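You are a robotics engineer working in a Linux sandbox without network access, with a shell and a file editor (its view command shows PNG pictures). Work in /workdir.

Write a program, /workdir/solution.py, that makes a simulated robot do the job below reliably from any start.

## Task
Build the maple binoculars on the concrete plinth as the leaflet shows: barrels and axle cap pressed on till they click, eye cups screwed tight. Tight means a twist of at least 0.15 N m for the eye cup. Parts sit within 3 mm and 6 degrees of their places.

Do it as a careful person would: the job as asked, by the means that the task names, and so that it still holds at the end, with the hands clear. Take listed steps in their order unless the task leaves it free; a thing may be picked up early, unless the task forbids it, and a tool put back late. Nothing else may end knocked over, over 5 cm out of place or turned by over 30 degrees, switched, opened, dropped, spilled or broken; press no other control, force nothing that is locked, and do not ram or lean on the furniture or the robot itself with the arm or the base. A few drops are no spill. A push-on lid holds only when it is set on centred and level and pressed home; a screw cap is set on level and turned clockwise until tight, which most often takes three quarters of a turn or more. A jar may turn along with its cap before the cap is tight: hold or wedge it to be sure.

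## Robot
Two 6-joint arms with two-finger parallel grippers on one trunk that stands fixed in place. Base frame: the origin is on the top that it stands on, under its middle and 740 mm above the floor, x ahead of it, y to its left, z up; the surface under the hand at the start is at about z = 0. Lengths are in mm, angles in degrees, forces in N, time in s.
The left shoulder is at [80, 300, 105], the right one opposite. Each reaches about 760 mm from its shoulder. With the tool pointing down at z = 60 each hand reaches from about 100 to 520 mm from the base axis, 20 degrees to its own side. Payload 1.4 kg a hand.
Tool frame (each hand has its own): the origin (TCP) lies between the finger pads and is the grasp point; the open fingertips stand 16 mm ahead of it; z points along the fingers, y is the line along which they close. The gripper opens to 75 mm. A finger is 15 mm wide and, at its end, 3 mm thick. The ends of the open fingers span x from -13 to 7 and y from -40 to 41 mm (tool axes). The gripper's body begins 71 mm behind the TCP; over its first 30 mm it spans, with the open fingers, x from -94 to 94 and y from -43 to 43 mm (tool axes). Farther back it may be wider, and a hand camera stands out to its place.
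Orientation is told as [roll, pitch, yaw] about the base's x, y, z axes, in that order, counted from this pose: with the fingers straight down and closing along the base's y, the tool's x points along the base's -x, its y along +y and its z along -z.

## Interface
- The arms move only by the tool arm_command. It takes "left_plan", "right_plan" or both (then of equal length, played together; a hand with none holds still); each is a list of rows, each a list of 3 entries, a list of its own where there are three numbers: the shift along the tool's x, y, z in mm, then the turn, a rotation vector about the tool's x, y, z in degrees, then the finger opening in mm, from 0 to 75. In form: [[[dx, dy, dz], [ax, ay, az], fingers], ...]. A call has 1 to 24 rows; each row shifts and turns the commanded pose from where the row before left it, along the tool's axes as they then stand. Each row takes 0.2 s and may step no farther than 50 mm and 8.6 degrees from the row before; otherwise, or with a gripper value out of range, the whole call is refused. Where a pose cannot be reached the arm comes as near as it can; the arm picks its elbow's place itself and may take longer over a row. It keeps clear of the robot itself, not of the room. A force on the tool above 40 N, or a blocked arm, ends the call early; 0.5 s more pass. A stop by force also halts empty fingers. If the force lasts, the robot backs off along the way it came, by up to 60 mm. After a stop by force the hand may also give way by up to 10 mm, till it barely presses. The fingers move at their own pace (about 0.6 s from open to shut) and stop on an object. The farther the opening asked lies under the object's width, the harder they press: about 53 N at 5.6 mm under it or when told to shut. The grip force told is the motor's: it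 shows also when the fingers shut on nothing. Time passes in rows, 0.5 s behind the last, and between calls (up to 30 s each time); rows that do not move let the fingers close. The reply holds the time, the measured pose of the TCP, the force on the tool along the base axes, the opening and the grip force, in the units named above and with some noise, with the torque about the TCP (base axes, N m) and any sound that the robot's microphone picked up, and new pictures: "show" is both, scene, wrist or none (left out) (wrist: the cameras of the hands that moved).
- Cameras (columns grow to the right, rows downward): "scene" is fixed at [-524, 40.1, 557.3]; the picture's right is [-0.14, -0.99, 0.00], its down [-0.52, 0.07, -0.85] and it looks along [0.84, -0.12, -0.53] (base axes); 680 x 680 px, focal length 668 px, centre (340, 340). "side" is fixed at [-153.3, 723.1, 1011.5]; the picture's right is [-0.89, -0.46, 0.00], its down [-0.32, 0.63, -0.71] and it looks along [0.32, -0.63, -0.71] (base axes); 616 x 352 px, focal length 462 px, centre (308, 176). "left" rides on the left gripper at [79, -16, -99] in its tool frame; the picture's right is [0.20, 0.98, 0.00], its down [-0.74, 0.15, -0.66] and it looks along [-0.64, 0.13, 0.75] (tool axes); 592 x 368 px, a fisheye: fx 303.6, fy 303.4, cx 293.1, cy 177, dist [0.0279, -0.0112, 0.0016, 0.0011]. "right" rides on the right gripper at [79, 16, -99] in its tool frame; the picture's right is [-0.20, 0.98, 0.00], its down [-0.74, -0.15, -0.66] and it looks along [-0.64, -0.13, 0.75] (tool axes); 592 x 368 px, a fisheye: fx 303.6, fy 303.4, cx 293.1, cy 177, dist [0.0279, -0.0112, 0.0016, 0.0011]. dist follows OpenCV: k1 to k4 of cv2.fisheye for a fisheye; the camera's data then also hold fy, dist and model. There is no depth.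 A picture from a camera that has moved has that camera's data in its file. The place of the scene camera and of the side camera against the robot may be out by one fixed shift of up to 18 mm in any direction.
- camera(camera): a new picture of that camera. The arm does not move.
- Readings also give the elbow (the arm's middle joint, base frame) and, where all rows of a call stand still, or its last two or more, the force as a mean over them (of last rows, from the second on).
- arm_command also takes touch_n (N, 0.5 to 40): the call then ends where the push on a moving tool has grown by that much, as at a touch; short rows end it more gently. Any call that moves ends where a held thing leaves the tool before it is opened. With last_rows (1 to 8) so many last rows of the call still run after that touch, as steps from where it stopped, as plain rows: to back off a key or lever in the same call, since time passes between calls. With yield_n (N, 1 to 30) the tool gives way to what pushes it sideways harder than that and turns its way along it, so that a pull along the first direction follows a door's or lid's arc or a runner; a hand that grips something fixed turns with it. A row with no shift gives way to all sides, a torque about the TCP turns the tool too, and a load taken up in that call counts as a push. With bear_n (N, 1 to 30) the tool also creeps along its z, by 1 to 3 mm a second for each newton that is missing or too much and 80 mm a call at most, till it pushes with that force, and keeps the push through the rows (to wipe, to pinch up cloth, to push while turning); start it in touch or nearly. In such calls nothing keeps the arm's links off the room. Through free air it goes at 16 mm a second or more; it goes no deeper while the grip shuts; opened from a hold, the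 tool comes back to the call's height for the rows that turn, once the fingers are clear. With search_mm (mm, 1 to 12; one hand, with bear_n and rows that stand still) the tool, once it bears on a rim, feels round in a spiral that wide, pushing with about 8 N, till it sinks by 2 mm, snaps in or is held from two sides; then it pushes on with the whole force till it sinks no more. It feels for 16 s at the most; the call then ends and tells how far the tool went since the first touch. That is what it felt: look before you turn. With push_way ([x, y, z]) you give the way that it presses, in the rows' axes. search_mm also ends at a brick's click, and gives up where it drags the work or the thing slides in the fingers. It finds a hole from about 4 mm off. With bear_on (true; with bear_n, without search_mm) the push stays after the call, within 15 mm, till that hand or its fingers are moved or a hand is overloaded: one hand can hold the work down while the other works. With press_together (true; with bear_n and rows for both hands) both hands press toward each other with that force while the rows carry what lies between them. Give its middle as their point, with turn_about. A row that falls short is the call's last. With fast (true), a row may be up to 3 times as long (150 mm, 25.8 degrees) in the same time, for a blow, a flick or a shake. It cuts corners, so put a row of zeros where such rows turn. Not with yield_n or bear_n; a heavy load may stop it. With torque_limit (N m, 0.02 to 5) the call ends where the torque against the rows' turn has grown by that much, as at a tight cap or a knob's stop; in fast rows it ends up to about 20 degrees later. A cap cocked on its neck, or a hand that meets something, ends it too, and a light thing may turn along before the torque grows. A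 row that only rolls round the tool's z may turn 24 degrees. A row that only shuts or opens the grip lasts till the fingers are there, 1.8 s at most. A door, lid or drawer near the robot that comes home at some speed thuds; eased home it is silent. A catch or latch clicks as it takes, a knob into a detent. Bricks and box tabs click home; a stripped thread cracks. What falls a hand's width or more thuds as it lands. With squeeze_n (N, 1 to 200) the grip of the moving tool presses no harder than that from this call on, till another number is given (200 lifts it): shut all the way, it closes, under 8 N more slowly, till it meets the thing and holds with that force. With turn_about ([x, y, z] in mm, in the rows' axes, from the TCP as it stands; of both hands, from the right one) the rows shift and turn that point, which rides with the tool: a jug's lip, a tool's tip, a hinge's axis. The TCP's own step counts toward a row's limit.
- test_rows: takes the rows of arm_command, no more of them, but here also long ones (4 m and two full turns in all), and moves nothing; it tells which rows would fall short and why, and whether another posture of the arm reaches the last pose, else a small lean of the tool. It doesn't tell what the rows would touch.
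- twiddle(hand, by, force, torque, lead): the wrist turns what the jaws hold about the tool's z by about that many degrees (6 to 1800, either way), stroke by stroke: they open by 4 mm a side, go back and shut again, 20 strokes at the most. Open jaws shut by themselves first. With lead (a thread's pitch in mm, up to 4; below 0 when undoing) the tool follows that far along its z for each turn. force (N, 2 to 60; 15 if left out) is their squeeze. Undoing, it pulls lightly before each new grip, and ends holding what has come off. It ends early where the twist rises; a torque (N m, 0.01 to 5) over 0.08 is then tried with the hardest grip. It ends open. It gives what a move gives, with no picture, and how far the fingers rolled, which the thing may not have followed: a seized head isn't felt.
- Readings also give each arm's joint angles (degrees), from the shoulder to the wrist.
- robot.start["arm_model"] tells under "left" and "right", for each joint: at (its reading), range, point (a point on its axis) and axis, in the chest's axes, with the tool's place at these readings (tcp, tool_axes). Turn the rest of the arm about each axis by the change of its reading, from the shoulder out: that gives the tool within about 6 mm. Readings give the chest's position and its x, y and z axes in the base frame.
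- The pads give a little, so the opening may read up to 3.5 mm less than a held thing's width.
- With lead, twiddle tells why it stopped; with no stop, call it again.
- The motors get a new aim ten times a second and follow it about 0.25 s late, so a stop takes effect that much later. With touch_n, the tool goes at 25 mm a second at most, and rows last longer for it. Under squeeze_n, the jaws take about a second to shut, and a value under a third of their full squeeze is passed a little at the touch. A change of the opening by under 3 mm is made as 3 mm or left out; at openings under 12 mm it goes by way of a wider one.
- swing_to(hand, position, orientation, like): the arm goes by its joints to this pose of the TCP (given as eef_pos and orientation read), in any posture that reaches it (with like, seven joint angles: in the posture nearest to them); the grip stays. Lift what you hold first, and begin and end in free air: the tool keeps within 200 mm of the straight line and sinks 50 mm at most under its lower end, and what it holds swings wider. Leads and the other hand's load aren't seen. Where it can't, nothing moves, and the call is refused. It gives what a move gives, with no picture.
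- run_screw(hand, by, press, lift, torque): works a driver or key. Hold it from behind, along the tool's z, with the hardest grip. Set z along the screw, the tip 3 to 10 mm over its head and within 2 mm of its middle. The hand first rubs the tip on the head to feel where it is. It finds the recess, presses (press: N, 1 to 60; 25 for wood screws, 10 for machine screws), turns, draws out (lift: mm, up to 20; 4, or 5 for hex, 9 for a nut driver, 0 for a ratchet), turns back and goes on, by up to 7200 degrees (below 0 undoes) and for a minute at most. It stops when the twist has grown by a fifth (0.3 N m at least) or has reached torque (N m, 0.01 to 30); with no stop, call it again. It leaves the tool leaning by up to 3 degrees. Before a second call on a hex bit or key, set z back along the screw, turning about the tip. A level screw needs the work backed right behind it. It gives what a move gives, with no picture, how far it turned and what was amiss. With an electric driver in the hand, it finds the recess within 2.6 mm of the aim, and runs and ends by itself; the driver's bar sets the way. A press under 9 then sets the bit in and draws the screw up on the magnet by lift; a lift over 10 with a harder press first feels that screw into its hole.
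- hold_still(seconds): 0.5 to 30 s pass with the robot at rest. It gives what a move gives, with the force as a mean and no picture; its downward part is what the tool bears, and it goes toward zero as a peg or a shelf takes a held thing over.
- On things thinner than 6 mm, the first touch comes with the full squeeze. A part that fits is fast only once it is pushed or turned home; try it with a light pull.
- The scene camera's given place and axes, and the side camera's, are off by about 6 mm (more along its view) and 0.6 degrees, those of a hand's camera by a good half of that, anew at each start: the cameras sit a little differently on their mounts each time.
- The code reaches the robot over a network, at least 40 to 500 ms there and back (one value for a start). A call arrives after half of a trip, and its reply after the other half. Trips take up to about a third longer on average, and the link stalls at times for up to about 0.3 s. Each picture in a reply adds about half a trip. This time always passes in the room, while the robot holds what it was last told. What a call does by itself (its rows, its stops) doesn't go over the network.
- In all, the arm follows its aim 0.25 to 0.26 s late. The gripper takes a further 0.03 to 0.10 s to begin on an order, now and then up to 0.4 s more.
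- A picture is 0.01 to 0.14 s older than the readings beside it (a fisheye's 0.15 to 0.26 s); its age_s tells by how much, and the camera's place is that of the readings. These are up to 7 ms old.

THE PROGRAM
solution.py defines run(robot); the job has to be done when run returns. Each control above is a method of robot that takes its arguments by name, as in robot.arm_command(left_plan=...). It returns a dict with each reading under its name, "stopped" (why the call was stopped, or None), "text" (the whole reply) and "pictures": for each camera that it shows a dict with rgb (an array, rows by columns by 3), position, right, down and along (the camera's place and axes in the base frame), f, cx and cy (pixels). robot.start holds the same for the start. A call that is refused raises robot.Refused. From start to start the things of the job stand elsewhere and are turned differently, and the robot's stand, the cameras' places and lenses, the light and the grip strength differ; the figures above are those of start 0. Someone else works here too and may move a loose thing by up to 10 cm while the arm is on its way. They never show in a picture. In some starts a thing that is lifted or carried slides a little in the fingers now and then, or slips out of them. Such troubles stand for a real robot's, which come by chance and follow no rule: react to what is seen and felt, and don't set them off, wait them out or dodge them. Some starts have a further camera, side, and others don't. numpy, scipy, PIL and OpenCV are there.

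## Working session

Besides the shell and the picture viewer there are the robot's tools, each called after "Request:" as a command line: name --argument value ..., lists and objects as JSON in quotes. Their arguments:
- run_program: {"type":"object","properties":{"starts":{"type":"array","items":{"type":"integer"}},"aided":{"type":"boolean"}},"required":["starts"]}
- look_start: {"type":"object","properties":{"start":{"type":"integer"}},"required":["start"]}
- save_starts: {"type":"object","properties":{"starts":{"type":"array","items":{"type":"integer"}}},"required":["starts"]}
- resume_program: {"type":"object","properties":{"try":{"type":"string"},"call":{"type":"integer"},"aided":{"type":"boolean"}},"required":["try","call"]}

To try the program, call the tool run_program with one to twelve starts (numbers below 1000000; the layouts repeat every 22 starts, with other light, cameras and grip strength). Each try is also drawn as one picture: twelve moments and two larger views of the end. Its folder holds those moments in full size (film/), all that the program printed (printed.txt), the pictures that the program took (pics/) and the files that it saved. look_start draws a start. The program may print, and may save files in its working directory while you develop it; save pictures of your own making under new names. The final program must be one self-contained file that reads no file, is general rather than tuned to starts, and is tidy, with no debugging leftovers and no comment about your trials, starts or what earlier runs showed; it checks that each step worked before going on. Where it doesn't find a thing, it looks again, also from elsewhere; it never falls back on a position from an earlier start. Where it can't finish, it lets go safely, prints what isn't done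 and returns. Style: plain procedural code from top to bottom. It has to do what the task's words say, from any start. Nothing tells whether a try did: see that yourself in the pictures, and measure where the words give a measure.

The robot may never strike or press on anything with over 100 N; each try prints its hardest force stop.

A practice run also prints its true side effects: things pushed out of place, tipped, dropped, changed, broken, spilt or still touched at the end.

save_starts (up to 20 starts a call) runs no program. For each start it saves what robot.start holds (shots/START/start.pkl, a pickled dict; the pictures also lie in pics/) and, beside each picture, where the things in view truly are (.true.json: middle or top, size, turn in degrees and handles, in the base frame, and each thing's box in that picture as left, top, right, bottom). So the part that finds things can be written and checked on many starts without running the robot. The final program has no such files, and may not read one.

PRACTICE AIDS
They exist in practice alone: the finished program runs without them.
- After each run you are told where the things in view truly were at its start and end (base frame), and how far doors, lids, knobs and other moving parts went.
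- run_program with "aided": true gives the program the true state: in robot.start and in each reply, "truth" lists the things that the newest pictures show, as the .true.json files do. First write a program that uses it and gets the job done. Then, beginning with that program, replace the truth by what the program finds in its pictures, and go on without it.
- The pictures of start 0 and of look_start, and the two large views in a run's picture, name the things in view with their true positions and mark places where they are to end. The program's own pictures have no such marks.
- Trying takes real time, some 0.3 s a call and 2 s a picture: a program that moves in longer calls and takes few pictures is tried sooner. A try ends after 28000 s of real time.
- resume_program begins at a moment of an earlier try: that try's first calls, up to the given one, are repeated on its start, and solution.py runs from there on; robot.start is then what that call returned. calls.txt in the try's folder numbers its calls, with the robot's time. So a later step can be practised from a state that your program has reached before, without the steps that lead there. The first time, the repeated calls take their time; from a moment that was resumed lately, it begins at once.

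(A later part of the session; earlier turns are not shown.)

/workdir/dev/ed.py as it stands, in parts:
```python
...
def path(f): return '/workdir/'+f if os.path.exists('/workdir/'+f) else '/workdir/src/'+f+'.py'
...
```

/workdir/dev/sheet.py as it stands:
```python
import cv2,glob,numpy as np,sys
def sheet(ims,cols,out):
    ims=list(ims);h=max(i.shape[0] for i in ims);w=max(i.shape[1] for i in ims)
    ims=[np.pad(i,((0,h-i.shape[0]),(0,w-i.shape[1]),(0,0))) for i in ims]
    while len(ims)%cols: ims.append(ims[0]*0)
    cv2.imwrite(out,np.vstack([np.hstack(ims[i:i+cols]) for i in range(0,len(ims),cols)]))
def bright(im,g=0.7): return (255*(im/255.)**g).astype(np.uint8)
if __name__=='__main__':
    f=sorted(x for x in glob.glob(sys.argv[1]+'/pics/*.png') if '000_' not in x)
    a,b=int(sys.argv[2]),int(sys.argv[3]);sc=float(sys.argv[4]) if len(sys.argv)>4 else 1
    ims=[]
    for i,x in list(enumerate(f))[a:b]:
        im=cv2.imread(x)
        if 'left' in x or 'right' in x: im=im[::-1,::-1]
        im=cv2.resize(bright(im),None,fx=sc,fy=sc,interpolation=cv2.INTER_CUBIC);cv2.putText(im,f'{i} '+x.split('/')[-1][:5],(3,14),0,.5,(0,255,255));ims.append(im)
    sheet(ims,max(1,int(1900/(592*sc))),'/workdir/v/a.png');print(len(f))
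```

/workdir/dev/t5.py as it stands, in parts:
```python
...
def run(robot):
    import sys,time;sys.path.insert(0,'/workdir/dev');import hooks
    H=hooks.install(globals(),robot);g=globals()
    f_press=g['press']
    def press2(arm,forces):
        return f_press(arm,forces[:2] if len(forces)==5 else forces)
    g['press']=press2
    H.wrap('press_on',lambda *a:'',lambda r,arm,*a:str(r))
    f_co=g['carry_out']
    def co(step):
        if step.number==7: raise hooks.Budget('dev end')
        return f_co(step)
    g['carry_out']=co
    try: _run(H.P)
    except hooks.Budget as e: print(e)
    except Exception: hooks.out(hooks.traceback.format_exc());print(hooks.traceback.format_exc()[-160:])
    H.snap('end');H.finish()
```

Request:
run_program --starts '[144,145,146,147,148,149,150,151,152,153,154,156]'

```text
start 144: the program ran to its end; ended at 1717 s after 915 calls; force stops 0; side effects: none; picture: runs/051_start144/film.png
truly, at the start (base frame, mm): concrete plinth middle [365.0, -215.0, 16.0], turned -45.0 degrees; axle bridge middle [277.0, 183.0, 37.0], turned -3.0 degrees; eyepiece yoke middle [507.0, -106.0, 6.0], turned -54.0 degrees; lens hood middle [336.0, -358.0, 17.0], turned -69.0 degrees; objective lens middle [86.0, -48.0, 8.0], turned -149.0 degrees; prism housing middle [231.0, 27.0, 39.0], turned -98.0 degrees; lens hood middle [717.0, -470.0, 17.0], turned 3.0 degrees; objective lens middle [585.0, -214.0, 8.0], turned -21.0 degrees; prism housing middle [531.0, -372.0, 39.0], turned 134.0 degrees; long eyepiece middle [170.0, 130.0, 13.0], turned 63.0 degrees; short eyepiece middle [405.0, -438.0, 7.0], turned -157.0 degrees; dioptre ring middle [286.0, -264.0, 6.0], turned 49.0 degrees; focus ring middle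 [427.0, -107.0, 7.0], turned -24.0 degrees; maple barrel middle [279.0, -71.0, 24.0], turned -87.0 degrees; eye cup middle [158.0, -176.0, 9.0], turned -15.0 degrees; maple barrel middle [377.0, -3.0, 24.0], turned 77.0 degrees
truly, at the end (base frame, mm): concrete plinth middle [365.0, -215.0, 16.0], turned -45.0 degrees; axle bridge middle [366.0, -214.0, 137.0], turned -44.0 degrees; eyepiece yoke middle [366.0, -214.0, 148.0], turned -43.0 degrees; lens hood middle [328.0, -178.0, 39.0], turned -35.0 degrees; objective lens middle [403.0, -251.0, 56.0], turned 65.0 degrees; prism housing middle [333.0, -182.0, 149.0], turned 133.0 degrees; lens hood middle [403.0, -251.0, 39.0], turned 35.0 degrees; objective lens middle [329.0, -178.0, 56.0], turned -7.0 degrees; prism housing middle [399.0, -245.0, 149.0], turned -45.0 degrees; long eyepiece middle [342.0, -192.0, 166.0], turned -22.0 degrees; short eyepiece middle [389.0, -236.0, 172.0], turned -162.0 degrees; dioptre ring middle [389.0, -236.0, 159.0], turned -50.0 degrees; focus ring middle [366.0, -214.0, 160.0], turned -46.0 degrees; maple barrel middle [328.0, -178.0, 86.0], turned -77.0 degrees; eye cup middle [342.0, -192.0, 188.0], turned 35.0 degrees; maple barrel middle [403.0, -251.0, 86.0], turned -124.0 degrees
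Trying again: the barrel is not where it was.
Trying again: the eye cup cannot be got at.
Trying again: the eye cup cannot be got at.
Trying again: the eye cup cannot be got at.
Trying again: the eye cup cannot be got at.
Trying again: the eye cup cannot be got at.
Trying again: the eye cup cannot be got at.
Trying again: the eye cup cannot be got at.
Trying again: the eye cup cannot be got at.
Trying again: the eye cup cannot be got at.
Trying again: the eye cup cannot be got at.
Trying again: the eye cup cannot be got at.
Trying again: the eye cup cannot be got at.
Stopping: too many tries have failed.
Not done: eye cup.

start 145: the program ran to its end; ended at 1810 s after 1016 calls; force stops 0; side effects: none; picture: runs/051_start145/film.png
truly, at the start (base frame, mm): concrete plinth middle [319.0, -222.0, 16.0], turned 85.0 degrees; axle bridge middle [252.0, -25.0, 37.0], turned 55.0 degrees; eyepiece yoke middle [473.0, -159.0, 6.0], turned 121.0 degrees; lens hood middle [111.0, -41.0, 17.0], turned -137.0 degrees; objective lens middle [369.0, -24.0, 8.0], turned 58.0 degrees; prism housing middle [168.0, 86.0, 39.0], turned -157.0 degrees; lens hood middle [375.0, -382.0, 17.0], turned -112.0 degrees; objective lens middle [562.0, -295.0, 8.0], turned -54.0 degrees; prism housing middle [661.0, -258.0, 39.0], turned 160.0 degrees; long eyepiece middle [495.0, -91.0, 13.0], turned 160.0 degrees; short eyepiece middle [584.0, -180.0, 7.0], turned 13.0 degrees; dioptre ring middle [475.0, -405.0, 6.0], turned 139.0 degrees; focus ring middle [312.0, 96.0, 7.0], turned -22.0 degrees; maple barrel middle [226.0, 168.0, 24.0], turned 168.0 degrees; eye cup middle [79.0, 131.0, 9.0], turned 179.0 degrees; maple barrel middle [458.0, -337.0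, 38.0], turned -48.0 degrees
truly, at the end (base frame, mm): concrete plinth middle [319.0, -222.0, 16.0], turned 85.0 degrees; axle bridge middle [318.0, -223.0, 137.0], turned 86.0 degrees; eyepiece yoke middle [318.0, -223.0, 147.0], turned -93.0 degrees; lens hood middle [322.0, -171.0, 39.0], turned 71.0 degrees; objective lens middle [315.0, -275.0, 56.0], turned 23.0 degrees; prism housing middle [315.0, -268.0, 149.0], turned -97.0 degrees; lens hood middle [314.0, -275.0, 39.0], turned -107.0 degrees; prism housing middle [322.0, -177.0, 149.0], turned 82.0 degrees; long eyepiece middle [317.0, -255.0, 166.0], turned -173.0 degrees; short eyepiece middle [320.0, -191.0, 172.0], turned 42.0 degrees; dioptre ring middle [320.0, -191.0, 159.0], turned -150.0 degrees; focus ring middle [318.0, -223.0, 159.0], turned -15.0 degrees; maple barrel middle [314.0, -275.0, 86.0], turned -122.0 degrees; eye cup middle [316.0, -255.0, 188.0], turned -133.0 degrees; maple barrel middle [322.0, -171.0, 86.0], turned -42.0 degrees; eye cup middle [320.0, -191.0, 188.0], turned -151.0 degrees
The binoculars are built.

start 146: the program ran to its end; ended at 2177 s after 1247 calls; force stops 0; side effects: none; picture: runs/051_start146/film.png
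truly, at the start (base frame, mm): concrete plinth middle [375.0, -205.0, 16.0], turned -40.0 degrees; axle bridge middle [286.0, -43.0, 37.0], turned 34.0 degrees; eyepiece yoke middle [479.0, -287.0, 6.0], turned 43.0 degrees; lens hood middle [195.0, -345.0, 17.0], turned -146.0 degrees; objective lens middle [395.0, 177.0, 8.0], turned 159.0 degrees; prism housing middle [483.0, -118.0, 39.0], turned -22.0 degrees; lens hood middle [361.0, -388.0, 17.0], turned -141.0 degrees; objective lens middle [219.0, -247.0, 8.0], turned 78.0 degrees; prism housing middle [605.0, -565.0, 39.0], turned 60.0 degrees; long eyepiece middle [182.0, -5.0, 13.0], turned -6.0 degrees; short eyepiece middle [672.0, -374.0, 7.0], turned -108.0 degrees; dioptre ring middle [473.0, -444.0, 6.0], turned -81.0 degrees; focus ring middle [120.0, 96.0, 7.0], turned -12.0 degrees; maple barrel middle [125.0, -61.0, 24.0], turned 107.0 degrees; eye cup middle [228.0, 98.0, 9.0], turned -178.0 degrees; maple barrel middle [559.0, -323.0, 38.0], turned -21.0 degrees
truly, at the end (base frame, mm): concrete plinth middle [375.0, -206.0, 16.0], turned -40.0 degrees; axle bridge middle [376.0, -204.0, 137.0], turned -39.0 degrees; eyepiece yoke middle [376.0, -204.0, 148.0], turned -38.0 degrees; lens hood middle [415.0, -237.0, 39.0], turned 35.0 degrees; objective lens middle [416.0, -237.0, 56.0], turned 140.0 degrees; prism housing middle [411.0, -234.0, 149.0], turned -43.0 degrees; lens hood middle [336.0, -172.0, 39.0], turned -47.0 degrees; objective lens middle [335.0, -172.0, 56.0], turned 154.0 degrees; prism housing middle [341.0, -175.0, 149.0], turned 137.0 degrees; long eyepiece middle [351.0, -185.0, 166.0], turned -143.0 degrees; short eyepiece middle [401.0, -224.0, 172.0], turned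 -112.0 degrees; dioptre ring middle [401.0, -224.0, 159.0], turned -59.0 degrees; focus ring middle [376.0, -204.0, 160.0], turned -132.0 degrees; maple barrel middle [416.0, -237.0, 86.0], turned 135.0 degrees; eye cup middle [351.0, -184.0, 188.0], turned -37.0 degrees; maple barrel middle [336.0, -172.0, 86.0], turned -6.0 degrees
Trying again: the lens hood does not go on.
Trying again: the right arm was stopped on its way.
Trying again: the barrel has slipped out.
Trying again: the right arm was stopped on its way.
Trying again: the barrel has slipped out.
The binoculars are built.

start 147: the program ran to its end; ended at 1927 s after 1078 calls; force stops 0; side effects: none; picture: runs/051_start147/film.png
truly, at the start (base frame, mm): concrete plinth middle [265.0, -117.0, 16.0], turned -44.0 degrees; axle bridge middle [277.0, 23.0, 37.0], turned -45.0 degrees; eyepiece yoke middle [428.0, -248.0, 6.0], turned -146.0 degrees; lens hood middle [218.0, -294.0, 17.0], turned -111.0 degrees; objective lens middle [119.0, 178.0, 8.0], turned 84.0 degrees; prism housing middle [75.0, -112.0, 39.0], turned -22.0 degrees; lens hood middle [153.0, -234.0, 17.0], turned -43.0 degrees; objective lens middle [436.0, -385.0, 8.0], turned -101.0 degrees; prism housing middle [610.0, -278.0, 39.0], turned -95.0 degrees; long eyepiece middle [344.0, 46.0, 13.0], turned 22.0 degrees; short eyepiece middle [280.0, -343.0, 7.0], turned -152.0 degrees; dioptre ring middle [355.0, -82.0, 6.0], turned -18.0 degrees; focus ring middle [382.0, 1.0, 7.0], turned 105.0 degrees; maple barrel middle [183.0, 106.0, 24.0], turned -80.0 degrees; eye cup middle [163.0, -9.0, 9.0], turned 123.0 degrees; maple barrel middle [431.0, -524.0, 24.0], turned -115.0 degrees
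truly, at the end (base frame, mm): concrete plinth middle [265.0, -117.0, 16.0], turned -44.0 degrees; axle bridge middle [267.0, -116.0, 138.0], turned 136.0 degrees; eyepiece yoke middle [267.0, -116.0, 148.0], turned -42.0 degrees; lens hood middle [228.0, -81.0, 39.0], turned -38.0 degrees; objective lens middle [303.0, -153.0, 56.0], turned 80.0 degrees; prism housing middle [234.0, -84.0, 150.0], turned 133.0 degrees; lens hood middle [303.0, -153.0, 39.0], turned -87.0 degrees; prism housing middle [299.0, -148.0, 149.0], turned -48.0 degrees; long eyepiece middle [244.0, -95.0, 167.0], turned 97.0 degrees; short eyepiece middle [291.0, -138.0, 172.0], turned 154.0 degrees; dioptre ring middle [291.0, -138.0, 159.0], turned 86.0 degrees; focus ring middle [267.0, -116.0, 160.0], turned 99.0 degrees; maple barrel middle [229.0, -80.0, 86.0], turned -53.0 degrees; eye cup middle [290.0, -138.0, 188.0], turned -105.0 degrees; maple barrel middle [303.0, -153.0, 86.0], turned 70.0 degrees; eye cup middle [244.0, -94.0, 189.0], turned 180.0 degrees
Trying again: the right arm was stopped on its way.
Trying again: the barrel has slipped out.
Trying again: the hand does not get round the yoke.
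The binoculars are built.

start 148: the program ran to its end; ended at 1747 s after 1109 calls; force stops 0; side effects: none; picture: runs/051_start148/film.png
truly, at the start (base frame, mm): concrete plinth middle [218.0, -153.0, 16.0], turned -23.0 degrees; axle bridge middle [436.0, -30.0, 37.0], turned 73.0 degrees; eyepiece yoke middle [401.0, -355.0, 6.0], turned -173.0 degrees; lens hood middle [261.0, -286.0, 17.0], turned 151.0 degrees; objective lens middle [316.0, -26.0, 8.0], turned -34.0 degrees; prism housing middle [381.0, 248.0, 39.0], turned -178.0 degrees; lens hood middle [418.0, -452.0, 17.0], turned -123.0 degrees; objective lens middle [218.0, -373.0, 8.0], turned 121.0 degrees; prism housing middle [97.0, -520.0, 39.0], turned -82.0 degrees; long eyepiece middle [383.0, 178.0, 13.0], turned 77.0 degrees; short eyepiece middle [226.0, -458.0, 7.0], turned -47.0 degrees; dioptre ring middle [424.0, -549.0, 6.0], turned 153.0 degrees; focus ring middle [185.0, 173.0, 7.0], turned 69.0 degrees; maple barrel middle [135.0, -12.0, 24.0], turned -57.0 degrees; eye cup middle [481.0, 148.0, 9.0], turned -178.0 degrees; maple barrel middle [395.0, -192.0, 24.0], turned 64.0 degrees
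truly, at the end (base frame, mm): concrete plinth middle [218.0, -153.0, 16.0], turned -23.0 degrees; axle bridge middle [218.0, -152.0, 137.0], turned -22.0 degrees; eyepiece yoke middle [219.0, -152.0, 148.0], turned 158.0 degrees; lens hood middle [266.0, -173.0, 39.0], turned -119.0 degrees; objective lens middle [170.0, -132.0, 56.0], turned -33.0 degrees; prism housing middle [260.0, -170.0, 149.0], turned -27.0 degrees; lens hood middle [170.0, -132.0, 39.0], turned -42.0 degrees; objective lens middle [266.0, -172.0, 56.0], turned 112.0 degrees; prism housing middle [176.0, -134.0, 149.0], turned 154.0 degrees; long eyepiece middle [189.0, -139.0, 166.0], turned 7.0 degrees; short eyepiece middle [248.0, -163.0, 172.0], turned 70.0 degrees; dioptre ring middle [248.0, -164.0, 159.0], turned -171.0 degrees; focus ring middle [218.0, -152.0, 160.0], turned -25.0 degrees; maple barrel middle [266.0, -172.0, 86.0], turned 78.0 degrees; eye cup middle [248.0, -163.0, 188.0], turned -131.0 degrees; maple barrel middle [170.0, -132.0, 86.0], turned -175.0 degrees
Trying again: the right arm was stopped on its way.
Trying again: the barrel has slipped out.
The binoculars are built.

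start 149: the program ran to its end; ended at 1496 s after 911 calls; force stops 0; side effects: none; picture: runs/051_start149/film.png
truly, at the start (base frame, mm): concrete plinth middle [388.0, -239.0, 16.0], turned -48.0 degrees; axle bridge middle [302.0, -26.0, 37.0], turned -35.0 degrees; eyepiece yoke middle [630.0, -294.0, 6.0], turned -42.0 degrees; lens hood middle [426.0, -86.0, 17.0], turned -132.0 degrees; objective lens middle [160.0, -195.0, 8.0], turned -121.0 degrees; prism housing middle [225.0, -101.0, 39.0], turned 116.0 degrees; lens hood middle [270.0, -401.0, 17.0], turned 61.0 degrees; objective lens middle [283.0, -308.0, 8.0], turned -49.0 degrees; prism housing middle [431.0, -508.0, 39.0], turned -124.0 degrees; long eyepiece middle [225.0, -224.0, 13.0], turned 94.0 degrees; short eyepiece middle [370.0, -444.0, 7.0], turned -156.0 degrees; dioptre ring middle [598.0, -399.0, 6.0], turned -142.0 degrees; focus ring middle [163.0, -11.0, 7.0], turned 84.0 degrees; maple barrel middle [225.0, 148.0, 24.0], turned -158.0 degrees; eye cup middle [54.0, -116.0, 9.0], turned 74.0 degrees; maple barrel middle [504.0, -165.0, 24.0], turned -3.0 degrees
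truly, at the end (base frame, mm): concrete plinth middle [388.0, -239.0, 16.0], turned -48.0 degrees; axle bridge middle [388.0, -238.0, 137.0], turned -47.0 degrees; eyepiece yoke middle [389.0, -238.0, 148.0], turned -46.0 degrees; lens hood middle [353.0, -200.0, 39.0], turned -140.0 degrees; objective lens middle [423.0, -276.0, 56.0], turned -109.0 degrees; prism housing middle [419.0, -272.0, 149.0], turned -51.0 degrees; lens hood middle [423.0, -276.0, 39.0], turned 132.0 degrees; prism housing middle [358.0, -204.0, 149.0], turned 130.0 degrees; long eyepiece middle [366.0, -214.0, 166.0], turned 107.0 degrees; short eyepiece middle [410.0, -260.0, 172.0], turned -178.0 degrees; dioptre ring middle [410.0, -261.0, 159.0], turned -133.0 degrees; focus ring middle [389.0, -238.0, 160.0], turned -59.0 degrees; maple barrel middle [424.0, -276.0, 86.0], turned -69.0 degrees; eye cup middle [411.0, -261.0, 188.0], turned 176.0 degrees; maple barrel middle [353.0, -200.0, 86.0], turned -106.0 degrees; eye cup middle [367.0, -215.0, 188.0], turned -44.0 degrees
The binoculars are built.

start 150: the program ran to its end; ended at 2901 s after 1615 calls; force stops 0; side effects: none; picture: runs/051_start150/film.png
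truly, at the start (base frame, mm): concrete plinth middle [257.0, -93.0, 16.0], turned 28.0 degrees; axle bridge middle [448.0, 15.0, 37.0], turned -113.0 degrees; eyepiece yoke middle [443.0, -143.0, 6.0], turned 166.0 degrees; lens hood middle [413.0, 169.0, 17.0], turned -62.0 degrees; objective lens middle [262.0, 66.0, 8.0], turned -82.0 degrees; prism housing middle [156.0, 130.0, 39.0], turned 60.0 degrees; lens hood middle [399.0, -453.0, 17.0], turned 12.0 degrees; objective lens middle [595.0, -391.0, 8.0], turned 138.0 degrees; prism housing middle [295.0, -433.0, 39.0], turned 147.0 degrees; long eyepiece middle [326.0, 215.0, 13.0], turned -134.0 degrees; short eyepiece middle [374.0, -384.0, 7.0], turned -148.0 degrees; dioptre ring middle [440.0, -382.0, 6.0], turned -70.0 degrees; focus ring middle [485.0, 207.0, 7.0], turned 150.0 degrees; maple barrel middle [318.0, -290.0, 24.0], turned 60.0 degrees; eye cup middle [387.0, 269.0, 9.0], turned 171.0 degrees; maple barrel middle [178.0, -258.0, 24.0], turned 116.0 degrees
truly, at the end (base frame, mm): concrete plinth middle [257.0, -93.0, 16.0], turned 28.0 degrees; axle bridge middle [257.0, -92.0, 137.0], turned -150.0 degrees; eyepiece yoke middle [257.0, -92.0, 147.0], turned -149.0 degrees; lens hood middle [302.0, -67.0, 39.0], turned -94.0 degrees; objective lens middle [212.0, -118.0, 56.0], turned -39.0 degrees; prism housing middle [297.0, -71.0, 149.0], turned 25.0 degrees; lens hood middle [212.0, -118.0, 39.0], turned 76.0 degrees; objective lens middle [302.0, -67.0, 56.0], turned -174.0 degrees; prism housing middle [217.0, -115.0, 149.0], turned -154.0 degrees; long eyepiece middle [230.0, -109.0, 166.0], turned -111.0 degrees; short eyepiece middle [284.0, -77.0, 172.0], turned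 -143.0 degrees; dioptre ring middle [284.0, -77.0, 159.0], turned -22.0 degrees; focus ring middle [257.0, -92.0, 159.0], turned 114.0 degrees; maple barrel middle [302.0, -67.0, 86.0], turned -73.0 degrees; eye cup middle [285.0, -76.0, 188.0], turned -169.0 degrees; maple barrel middle [212.0, -118.0, 86.0], turned -78.0 degrees
Trying again: the bridge does not go on.
Trying again: the bridge does not go on.
Trying again: the bridge does not go on.
The binoculars are built.

start 151: the program ran to its end; ended at 1947 s after 1028 calls; force stops 0; side effects: none; picture: runs/051_start151/film.png
truly, at the start (base frame, mm): concrete plinth middle [413.0, -288.0, 16.0], turned -45.0 degrees; axle bridge middle [256.0, 47.0, 37.0], turned -173.0 degrees; eyepiece yoke middle [578.0, -297.0, 6.0], turned -64.0 degrees; lens hood middle [322.0, -66.0, 17.0], turned -126.0 degrees; objective lens middle [66.0, 70.0, 8.0], turned -16.0 degrees; prism housing middle [239.0, 209.0, 39.0], turned 37.0 degrees; lens hood middle [304.0, -380.0, 17.0], turned 179.0 degrees; objective lens middle [584.0, -590.0, 8.0], turned 82.0 degrees; prism housing middle [689.0, -413.0, 39.0], turned -132.0 degrees; long eyepiece middle [189.0, 119.0, 13.0], turned -7.0 degrees; short eyepiece middle [576.0, -207.0, 7.0], turned -58.0 degrees; dioptre ring middle [710.0, -308.0, 6.0], turned -58.0 degrees; focus ring middle [192.0, -105.0, 7.0], turned 172.0 degrees; maple barrel middle [195.0, -227.0, 24.0], turned -119.0 degrees; eye cup middle [312.0, -170.0, 9.0], turned -44.0 degrees; maple barrel middle [455.0, -155.0, 24.0], turned -109.0 degrees
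truly, at the end (base frame, mm): concrete plinth middle [413.0, -288.0, 16.0], turned -46.0 degrees; axle bridge middle [414.0, -287.0, 137.0], turned 136.0 degrees; eyepiece yoke middle [414.0, -287.0, 147.0], turned -43.0 degrees; lens hood middle [376.0, -251.0, 39.0], turned -151.0 degrees; objective lens middle [376.0, -251.0, 56.0], turned -20.0 degrees; prism housing middle [446.0, -319.0, 149.0], turned -48.0 degrees; lens hood middle [450.0, -324.0, 39.0], turned -113.0 degrees; prism housing middle [381.0, -255.0, 149.0], turned 132.0 degrees; long eyepiece middle [391.0, -265.0, 166.0], turned -132.0 degrees; short eyepiece middle [437.0, -309.0, 172.0], turned -77.0 degrees; dioptre ring middle [437.0, -309.0, 159.0], turned 148.0 degrees; focus ring middle [414.0, -287.0, 159.0], turned 29.0 degrees; maple barrel middle [450.0, -324.0, 86.0], turned -77.0 degrees; eye cup middle [390.0, -266.0, 188.0], turned -172.0 degrees; maple barrel middle [376.0, -251.0, 86.0], turned -99.0 degrees; eye cup middle [437.0, -309.0, 188.0], turned 85.0 degrees
The binoculars are built.

start 152: the program ran to its end; ended at 1788 s after 992 calls; force stops 0; side effects: none; picture: runs/051_start152/film.png
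truly, at the start (base frame, mm): concrete plinth middle [365.0, -215.0, 16.0], turned -45.0 degrees; axle bridge middle [351.0, -18.0, 37.0], turned -26.0 degrees; eyepiece yoke middle [684.0, -511.0, 6.0], turned 117.0 degrees; lens hood middle [186.0, -202.0, 17.0], turned 100.0 degrees; objective lens middle [198.0, 201.0, 8.0], turned -12.0 degrees; prism housing middle [173.0, -17.0, 39.0], turned -160.0 degrees; lens hood middle [668.0, -297.0, 17.0], turned -41.0 degrees; objective lens middle [535.0, -257.0, 8.0], turned 13.0 degrees; prism housing middle [551.0, -373.0, 39.0], turned 106.0 degrees; long eyepiece middle [258.0, 82.0, 13.0], turned 102.0 degrees; short eyepiece middle [415.0, -140.0, 7.0], turned -148.0 degrees; dioptre ring middle [518.0, -188.0, 6.0], turned 143.0 degrees; focus ring middle [134.0, 64.0, 7.0], turned -127.0 degrees; maple barrel middle [282.0, -328.0, 24.0], turned -144.0 degrees; eye cup middle [114.0, -129.0, 9.0], turned 122.0 degrees; maple barrel middle [418.0, -375.0, 24.0], turned 31.0 degrees
truly, at the end (base frame, mm): concrete plinth middle [365.0, -215.0, 16.0], turned -45.0 degrees; axle bridge middle [365.0, -214.0, 137.0], turned -44.0 degrees; eyepiece yoke middle [366.0, -214.0, 147.0], turned 137.0 degrees; lens hood middle [329.0, -178.0, 39.0], turned 134.0 degrees; objective lens middle [402.0, -251.0, 56.0], turned -19.0 degrees; prism housing middle [333.0, -182.0, 149.0], turned 132.0 degrees; lens hood middle [402.0, -251.0, 39.0], turned 12.0 degrees; prism housing middle [397.0, -247.0, 149.0], turned -49.0 degrees; long eyepiece middle [343.0, -192.0, 166.0], turned -2.0 degrees; short eyepiece middle [389.0, -236.0, 172.0], turned -90.0 degrees; dioptre ring middle [389.0, -236.0, 159.0],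 turned 140.0 degrees; focus ring middle [365.0, -214.0, 159.0], turned 109.0 degrees; maple barrel middle [329.0, -178.0, 86.0], turned -72.0 degrees; eye cup middle [388.0, -236.0, 188.0], turned 133.0 degrees; maple barrel middle [402.0, -251.0, 86.0], turned 158.0 degrees; eye cup middle [342.0, -192.0, 188.0], turned -122.0 degrees
Trying again: the right arm finds no free way.
Trying again: the right arm finds no free way.
The binoculars are built.

start 153: the program ran to its end; ended at 1741 s after 1034 calls; force stops 0; side effects: none; picture: runs/051_start153/film.png
truly, at the start (base frame, mm): concrete plinth middle [374.0, -213.0, 16.0], turned -44.0 degrees; axle bridge middle [316.0, -27.0, 37.0], turned 138.0 degrees; eyepiece yoke middle [486.0, -405.0, 6.0], turned 164.0 degrees; lens hood middle [294.0, -344.0, 17.0], turned -141.0 degrees; objective lens middle [197.0, -195.0, 8.0], turned -167.0 degrees; prism housing middle [183.0, -45.0, 39.0], turned 87.0 degrees; lens hood middle [447.0, -551.0, 17.0], turned -113.0 degrees; objective lens middle [668.0, -331.0, 8.0], turned 164.0 degrees; prism housing middle [531.0, -192.0, 39.0], turned 146.0 degrees; long eyepiece middle [420.0, -51.0, 13.0], turned -151.0 degrees; short eyepiece middle [324.0, -277.0, 7.0], turned -176.0 degrees; dioptre ring middle [386.0, -458.0, 6.0], turned -162.0 degrees; focus ring middle [271.0, 233.0, 7.0], turned -79.0 degrees; maple barrel middle [128.0, 119.0, 24.0], turned -177.0 degrees; eye cup middle [228.0, 79.0, 9.0], turned -24.0 degrees; maple barrel middle [595.0, -274.0, 24.0], turned -73.0 degrees
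truly, at the end (base frame, mm): concrete plinth middle [374.0, -212.0, 16.0], turned -44.0 degrees; axle bridge middle [375.0, -212.0, 137.0], turned -43.0 degrees; eyepiece yoke middle [375.0, -212.0, 147.0], turned 138.0 degrees; lens hood middle [413.0, -247.0, 39.0], turned 175.0 degrees; objective lens middle [337.0, -176.0, 56.0], turned 67.0 degrees; prism housing middle [408.0, -243.0, 149.0], turned -47.0 degrees; lens hood middle [337.0, -176.0, 39.0], turned -75.0 degrees; objective lens middle [413.0, -248.0, 56.0], turned 143.0 degrees; prism housing middle [342.0, -181.0, 149.0], turned 134.0 degrees; long eyepiece middle [352.0, -190.0, 166.0], turned 147.0 degrees; short eyepiece middle [398.0, -233.0, 172.0], turned 144.0 degrees; dioptre ring middle [398.0, -233.0, 159.0], turned -135.0 degrees; focus ring middle [374.0, -212.0, 159.0], turned 60.0 degrees; maple barrel middle [413.0, -247.0, 86.0], turned -58.0 degrees; eye cup middle [351.0, -191.0, 188.0], turned 107.0 degrees; maple barrel middle [337.0, -176.0, 86.0], turned 128.0 degrees
Trying again: the right arm was stopped on its way.
Trying again: the barrel has slipped out.
The binoculars are built.

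start 154: the program ran to its end; ended at 1767 s after 1052 calls; force stops 0; side effects: none; picture: runs/051_start154/film.png
truly, at the start (base frame, mm): concrete plinth middle [227.0, -72.0, 16.0], turned 133.0 degrees; axle bridge middle [331.0, -27.0, 37.0], turned 118.0 degrees; eyepiece yoke middle [378.0, -261.0, 6.0], turned 28.0 degrees; lens hood middle [64.0, -147.0, 17.0], turned 147.0 degrees; objective lens middle [195.0, 225.0, 8.0], turned -170.0 degrees; prism housing middle [111.0, 93.0, 39.0], turned 2.0 degrees; lens hood middle [280.0, -325.0, 17.0], turned -99.0 degrees; objective lens middle [231.0, -438.0, 8.0], turned 91.0 degrees; prism housing middle [718.0, -339.0, 39.0], turned -155.0 degrees; long eyepiece middle [94.0, -82.0, 13.0], turned 119.0 degrees; short eyepiece middle [495.0, -250.0, 7.0], turned 10.0 degrees; dioptre ring middle [553.0, -333.0, 6.0], turned -95.0 degrees; focus ring middle [233.0, 161.0, 7.0], turned 14.0 degrees; maple barrel middle [181.0, -192.0, 24.0], turned 156.0 degrees; eye cup middle [-13.0, 186.0, 9.0], turned -147.0 degrees; maple barrel middle [703.0, -218.0, 24.0], turned 10.0 degrees
truly, at the end (base frame, mm): concrete plinth middle [227.0, -72.0, 16.0], turned 133.0 degrees; axle bridge middle [226.0, -73.0, 137.0], turned 134.0 degrees; eyepiece yoke middle [226.0, -73.0, 147.0], turned 135.0 degrees; lens hood middle [190.0, -35.0, 39.0], turned 141.0 degrees; objective lens middle [190.0, -34.0, 56.0], turned 84.0 degrees; prism housing middle [195.0, -39.0, 149.0], turned 130.0 degrees; lens hood middle [262.0, -110.0, 39.0], turned -106.0 degrees; prism housing middle [257.0, -106.0, 149.0], turned -49.0 degrees; long eyepiece middle [249.0, -96.0, 166.0], turned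 -170.0 degrees; short eyepiece middle [203.0, -49.0, 172.0], turned 76.0 degrees; dioptre ring middle [203.0, -50.0, 159.0], turned 5.0 degrees; focus ring middle [226.0, -73.0, 159.0], turned -73.0 degrees; maple barrel middle [262.0, -110.0, 86.0], turned -66.0 degrees; eye cup middle [204.0, -50.0, 188.0], turned -60.0 degrees; maple barrel middle [190.0, -35.0, 86.0], turned -88.0 degrees; eye cup middle [248.0, -95.0, 188.0], turned -107.0 degrees
Trying again: the barrel is not where it was.
The binoculars are built.

start 156: the program ran to its end; ended at 2048 s after 1155 calls; force stops 0; side effects: none; picture: runs/051_start156/film.png
truly, at the start (base frame, mm): concrete plinth middle [259.0, -258.0, 16.0], turned 140.0 degrees; axle bridge middle [440.0, -168.0, 37.0], turned 137.0 degrees; eyepiece yoke middle [413.0, -326.0, 6.0], turned -99.0 degrees; lens hood middle [123.0, -128.0, 17.0], turned -124.0 degrees; objective lens middle [163.0, -11.0, 8.0], turned 131.0 degrees; prism housing middle [314.0, 43.0, 39.0], turned 45.0 degrees; lens hood middle [605.0, -496.0, 17.0], turned 62.0 degrees; objective lens middle [699.0, -513.0, 8.0], turned -18.0 degrees; prism housing middle [611.0, -335.0, 39.0], turned 131.0 degrees; long eyepiece middle [347.0, -13.0, 13.0], turned 164.0 degrees; short eyepiece middle [757.0, -323.0, 7.0], turned 80.0 degrees; dioptre ring middle [546.0, -307.0, 6.0], turned -1.0 degrees; focus ring middle [205.0, 78.0, 7.0], turned 15.0 degrees; maple barrel middle [295.0, -123.0, 24.0], turned 132.0 degrees; eye cup middle [279.0, 200.0, 9.0], turned -178.0 degrees; maple barrel middle [232.0, -409.0, 24.0], turned -20.0 degrees
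truly, at the end (base frame, mm): concrete plinth middle [259.0, -258.0, 16.0], turned 139.0 degrees; axle bridge middle [258.0, -258.0, 137.0], turned 141.0 degrees; eyepiece yoke middle [258.0, -259.0, 148.0], turned 142.0 degrees; lens hood middle [299.0, -291.0, 39.0], turned -144.0 degrees; objective lens middle [299.0, -291.0, 56.0], turned 51.0 degrees; prism housing middle [294.0, -287.0, 149.0], turned -42.0 degrees; lens hood middle [218.0, -225.0, 39.0], turned 37.0 degrees; objective lens middle [218.0, -225.0, 56.0], turned 36.0 degrees; prism housing middle [223.0, -229.0, 149.0], turned 137.0 degrees; long eyepiece middle [284.0, -278.0, 166.0], turned 101.0 degrees; short eyepiece middle [234.0, -239.0, 172.0], turned 171.0 degrees; dioptre ring middle [234.0, -239.0, 159.0], turned -9.0 degrees; focus ring middle [259.0, -259.0, 160.0], turned -52.0 degrees; maple barrel middle [299.0, -291.0, 86.0], turned -129.0 degrees; eye cup middle [233.0, -239.0, 188.0], turned -79.0 degrees; maple barrel middle [218.0, -225.0, 86.0], turned -133.0 degrees
The binoculars are built.
```

```bash
cd /workdir; cat > /tmp/end.py <<'E'
import sys,glob,cv2,numpy as np;sys.path.insert(0,'/workdir/dev')
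from sheet import *
ims=[]
for d in sorted(glob.glob('/workdir/runs/%s_*'%sys.argv[1])):
    f=sorted(glob.glob(d+'/pics/*.png'),key=lambda x:int(x.split('/')[-1].split('_')[0]))[-1]
    im=bright(cv2.imread(f)[::-1,::-1]).copy();im=cv2.resize(im,None,fx=.8,fy=.8,interpolation=cv2.INTER_AREA);cv2.putText(im,d[-3:],(3,18),0,.7,(0,255,255),2);ims.append(im)
sheet(ims,4,'/tmp/a.png')
E
python3 /tmp/end.py 051; ls runs/051_start144/film; ls runs/051_start144/pics | grep png | tail -32 | tr '\n' ' '
```

```text
00_0s.png
01_57s.png
02_116s.png
03_165s.png
04_259s.png
05_409s.png
06_625s.png
07_817s.png
08_1005s.png
09_1177s.png
10_1451s.png
11_1717s.png
800_right.png 802_right.png 810_right.png 817_right.png 825_right.png 832_right.png 839_right.png 849_right.png 857_right.png 866_right.png 873_right.png 881_right.png 889_right.png 896_right.png 903_right.png 911_right.png 922_right.png 926_right.png 930_right.png 933_right.png 940_right.png 943_right.png 946_right.png 950_right.png 953_right.png 956_right.png 960_right.png 963_right.png 966_right.png 970_right.png 974_right.png 977_right.png 
```

View /tmp/a.png

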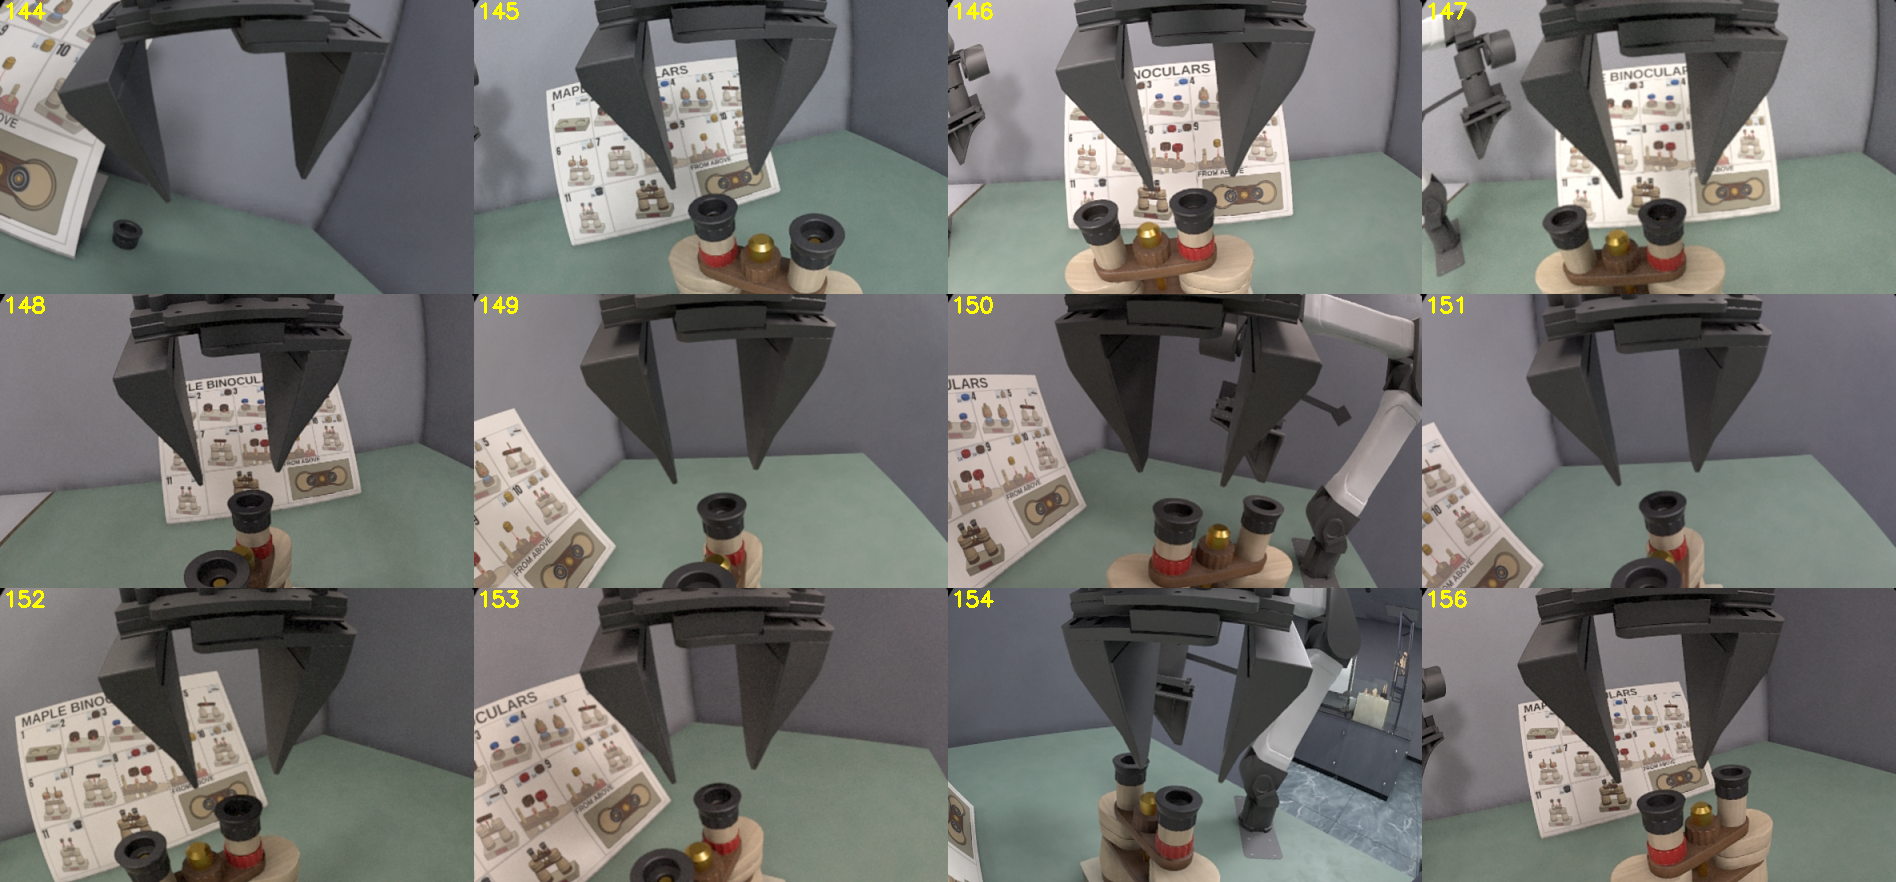

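View /workdir/runs/051_start144/film.png

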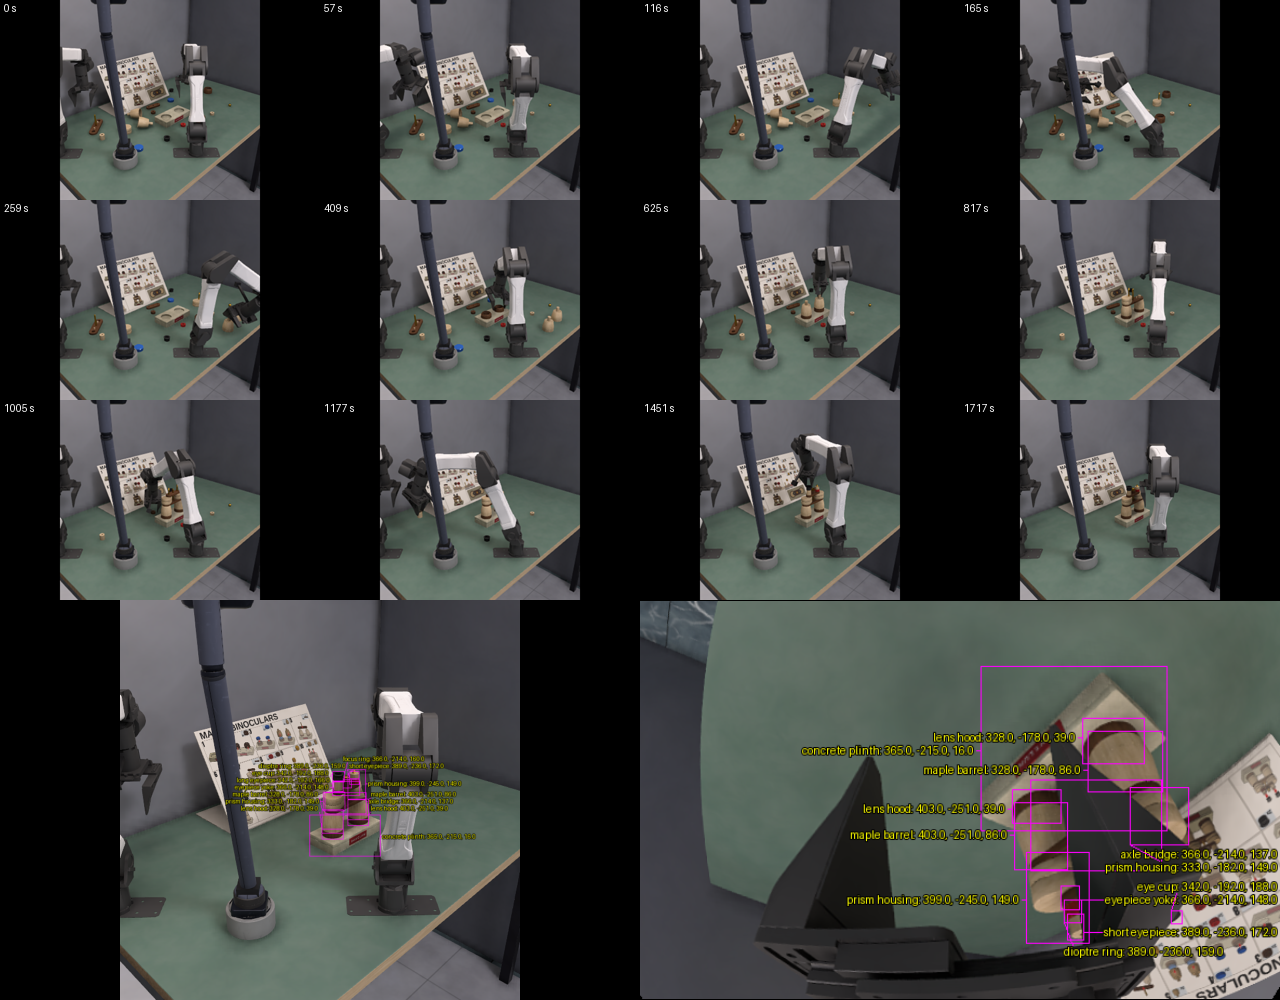

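```bash
cd /workdir && cmp solution.py dev/final_C.py && echo same && wc -l solution.py && python3 -m py_compile solution.py && grep -n "open(\|np.load\|pickle\|truth\|imwrite\|\.save(" solution.py | head; ls; ls -d */ | head -80
```

```text
same
2682 solution.py
__pycache__
build.py
dev
kin0.py
mp.py
pics
runs
shots
solution.py
src
start0
t.py
tl.py
v
__pycache__/
dev/
pics/
runs/
shots/
src/
start0/
v/
```

```bash
cd /workdir && grep -n "#" solution.py | head -150; grep -n -i "start [0-9]\|trial\|earlier run\|debug\|TODO" solution.py | head
```

```text
21:job = Record()  # all that is known about the robot and the table; filled by begin()
28:# ---------------------------------------------------------------- poses
102:# ---------------------------------------------------------------- the shapes of the parts
225:BARREL_X, PIN_X = 52, 32  # from the middle of the plinth to a barrel and to an eyepiece pin
256:# ---------------------------------------------------------------- the arms
262:LOWEST = np.array([-148, -88, 26, -88, -88, -118])  # a straighter elbow than this cannot be steered
265:STIFFNESS = np.array([1.4, 1.4, 1.4, 0.175, 0.175, 0.175])  # N m for each degree that a joint trails its command
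266:GIVE = np.array([0.35, 0.05, 0.04, 0.07, 0.11, 0.1])  # and how far the link then trails its reading
268:# What lies between an arm's readings and its true pose: where its base stands, the joints' zeros,
269:# their sag under load, a rest that is new in each picture, and how the camera sits on its mount.
362:# ---------------------------------------------------------------- the shape of the hand
364:# Cuts through a finger: z, x of its back, and its inner and outer face counted from the half opening.
367:PINCH = shift(0.7, 0, 10)  # the point between the pads that is put on a part's axis
410:# ---------------------------------------------------------------- pictures
412:# Log red/green and log blue/green, counted from those of the table top.
519:# ---------------------------------------------------------------- what a picture should show
633:# ---------------------------------------------------------------- matching edges
722:# ---------------------------------------------------------------- the filter
785:SLIP = [0.7, 0.7, 3, 3, 3, 1]  # how a part may slide in the fingers
847:# ---------------------------------------------------------------- finding parts
956:    if lies(best.pose):  # its pin may seem to be hidden behind it, but the pose that shows the pin has more edges
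1015:# ---------------------------------------------------------------- keeping clear
1024:KEEP_OUT = [solid(0, 60, 55, y=72), solid(60, 85, 44, y=72), solid(85, 165, 68)]  # the robot goes no nearer to an arm's base
1025:OWN_CIRCLE = 165  # the room that an arm needs round its base, also beyond the table's edge
1026:FIRST_WALLS = np.array([[1.0, 0, 370], [0, 1, 465], [0, -1, 465]])  # normal and distance; they hold till the table is mapped
1028:ROOM = 14  # kept round the hand and what it carries on their way
1097:STRIDE = np.array([3.5, 3.5, 3.5, 6, 6, 7.5])  # degrees of each joint for a row
1142:# ---------------------------------------------------------------- moving
1144:# A command has to lead a joint: by its friction, by more of that for each N m of load, and by its sag for each N m.
1149:# A joint cannot be led by less than a few tenths of a degree. A short pulse beyond KICK moves it by smaller steps.
1151:KICK_YIELD = 0.45  # degrees of movement for each degree of pulse
1152:KICK_SCATTER = np.array([0.5, 0.5, 0.5, 0.25, 0.17, 0.17])  # as a share of the step
1154:DRIFT_ROWS = 30  # after so many rows their sum may no longer be the commanded pose
1357:# ---------------------------------------------------------------- the table
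1454:# ---------------------------------------------------------------- looking round
1622:# ---------------------------------------------------------------- ways to hold a part
1647:LYING_SITES = {  # the other parts are taken by their middle
1768:# ---------------------------------------------------------------- taking and leaving
1832:    leeway = np.interp((tool @ PINCH)[2, 3], [11, 15], [1, 1.8])  # in height, which is less close to the table
1910:# ---------------------------------------------------------------- the leaflet
1955:DROP = {"lens": 3}  # let go this far above the seat, as the fingers cannot follow
1956:THREAD = {"eye cup": 3.7}  # rests this far above the seat till it is screwed down
1959:CHAMFERS = 1.2  # how far a part goes down over its guides' top before it has to fit
1960:SWAY = [0.3, 0.3, 0.02, 0.05, 0.05, 0.1]  # how a guide may move from one picture to the next
1961:PLAY = 0.8  # between a part and its guide
1962:ENTERED = 1.8  # a part that has gone this far below the top of its guides is on them
1963:LEDGES = 14  # and so much farther down it has passed all that it can catch on
1977:        way.cost += np.maximum(way.tilts - 30, 0) / 3  # the flatter the hand, the less its camera tells of rims
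1983:# ---------------------------------------------------------------- moving a part to where it can be taken
2017:        if on_head(part.pose):  # tipped this far, it falls on its side
2051:# How far behind a part's edge and how far below its top the fingertips may go to push it, and the cost of that.
2117:CRAMPED = 26  # a way to carry or push a part that costs more than this is likely to fail
2170:# ---------------------------------------------------------------- putting a part on
2268:PUSHES = (10, 17, 23, 29, 35, 41, 47)  # N as commanded; less of it arrives once the part gives way
2269:FIRMEST = 30  # N as read
2270:WEDGED = 3  # how far in its hood a barrel begins to hold
2378:SETTLING = [0.7, 0.7, 1, 0.7, 0.7, 1.5]  # how a part may come to rest on its guides
2424:# ---------------------------------------------------------------- screwing
2426:STROKE_STEP = 5  # degrees for a row
2427:TIGHT = 0.5  # N m as read, of which up to 0.2 is the joints' friction
2515:# ---------------------------------------------------------------- the job
2607:        job.planned = [fixture(part.form, part.pose)]  # the hands keep clear of it, however faintly it shows
```

```bash
cd /workdir && ls runs | tail -20; d=$(ls -d runs/*051*144* runs/051*/*144* 2>/dev/null); echo $d; ls $d | head -30; cat $d/printed.txt | head -60
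```

```text
049_start134
049_start66
049_start68
049_start70
049_start71
049_start77
049_start90
050_start132
051_start144
051_start145
051_start146
051_start147
051_start148
051_start149
051_start150
051_start151
051_start152
051_start153
051_start154
051_start156
runs/051_start144
calls.txt
film
film.png
pics
printed.txt
solution.py
Trying again: the barrel is not where it was.
Trying again: the eye cup cannot be got at.
Trying again: the eye cup cannot be got at.
Trying again: the eye cup cannot be got at.
Trying again: the eye cup cannot be got at.
Trying again: the eye cup cannot be got at.
Trying again: the eye cup cannot be got at.
Trying again: the eye cup cannot be got at.
Trying again: the eye cup cannot be got at.
Trying again: the eye cup cannot be got at.
Trying again: the eye cup cannot be got at.
Trying again: the eye cup cannot be got at.
Trying again: the eye cup cannot be got at.
Stopping: too many tries have failed.
Not done: eye cup.
```

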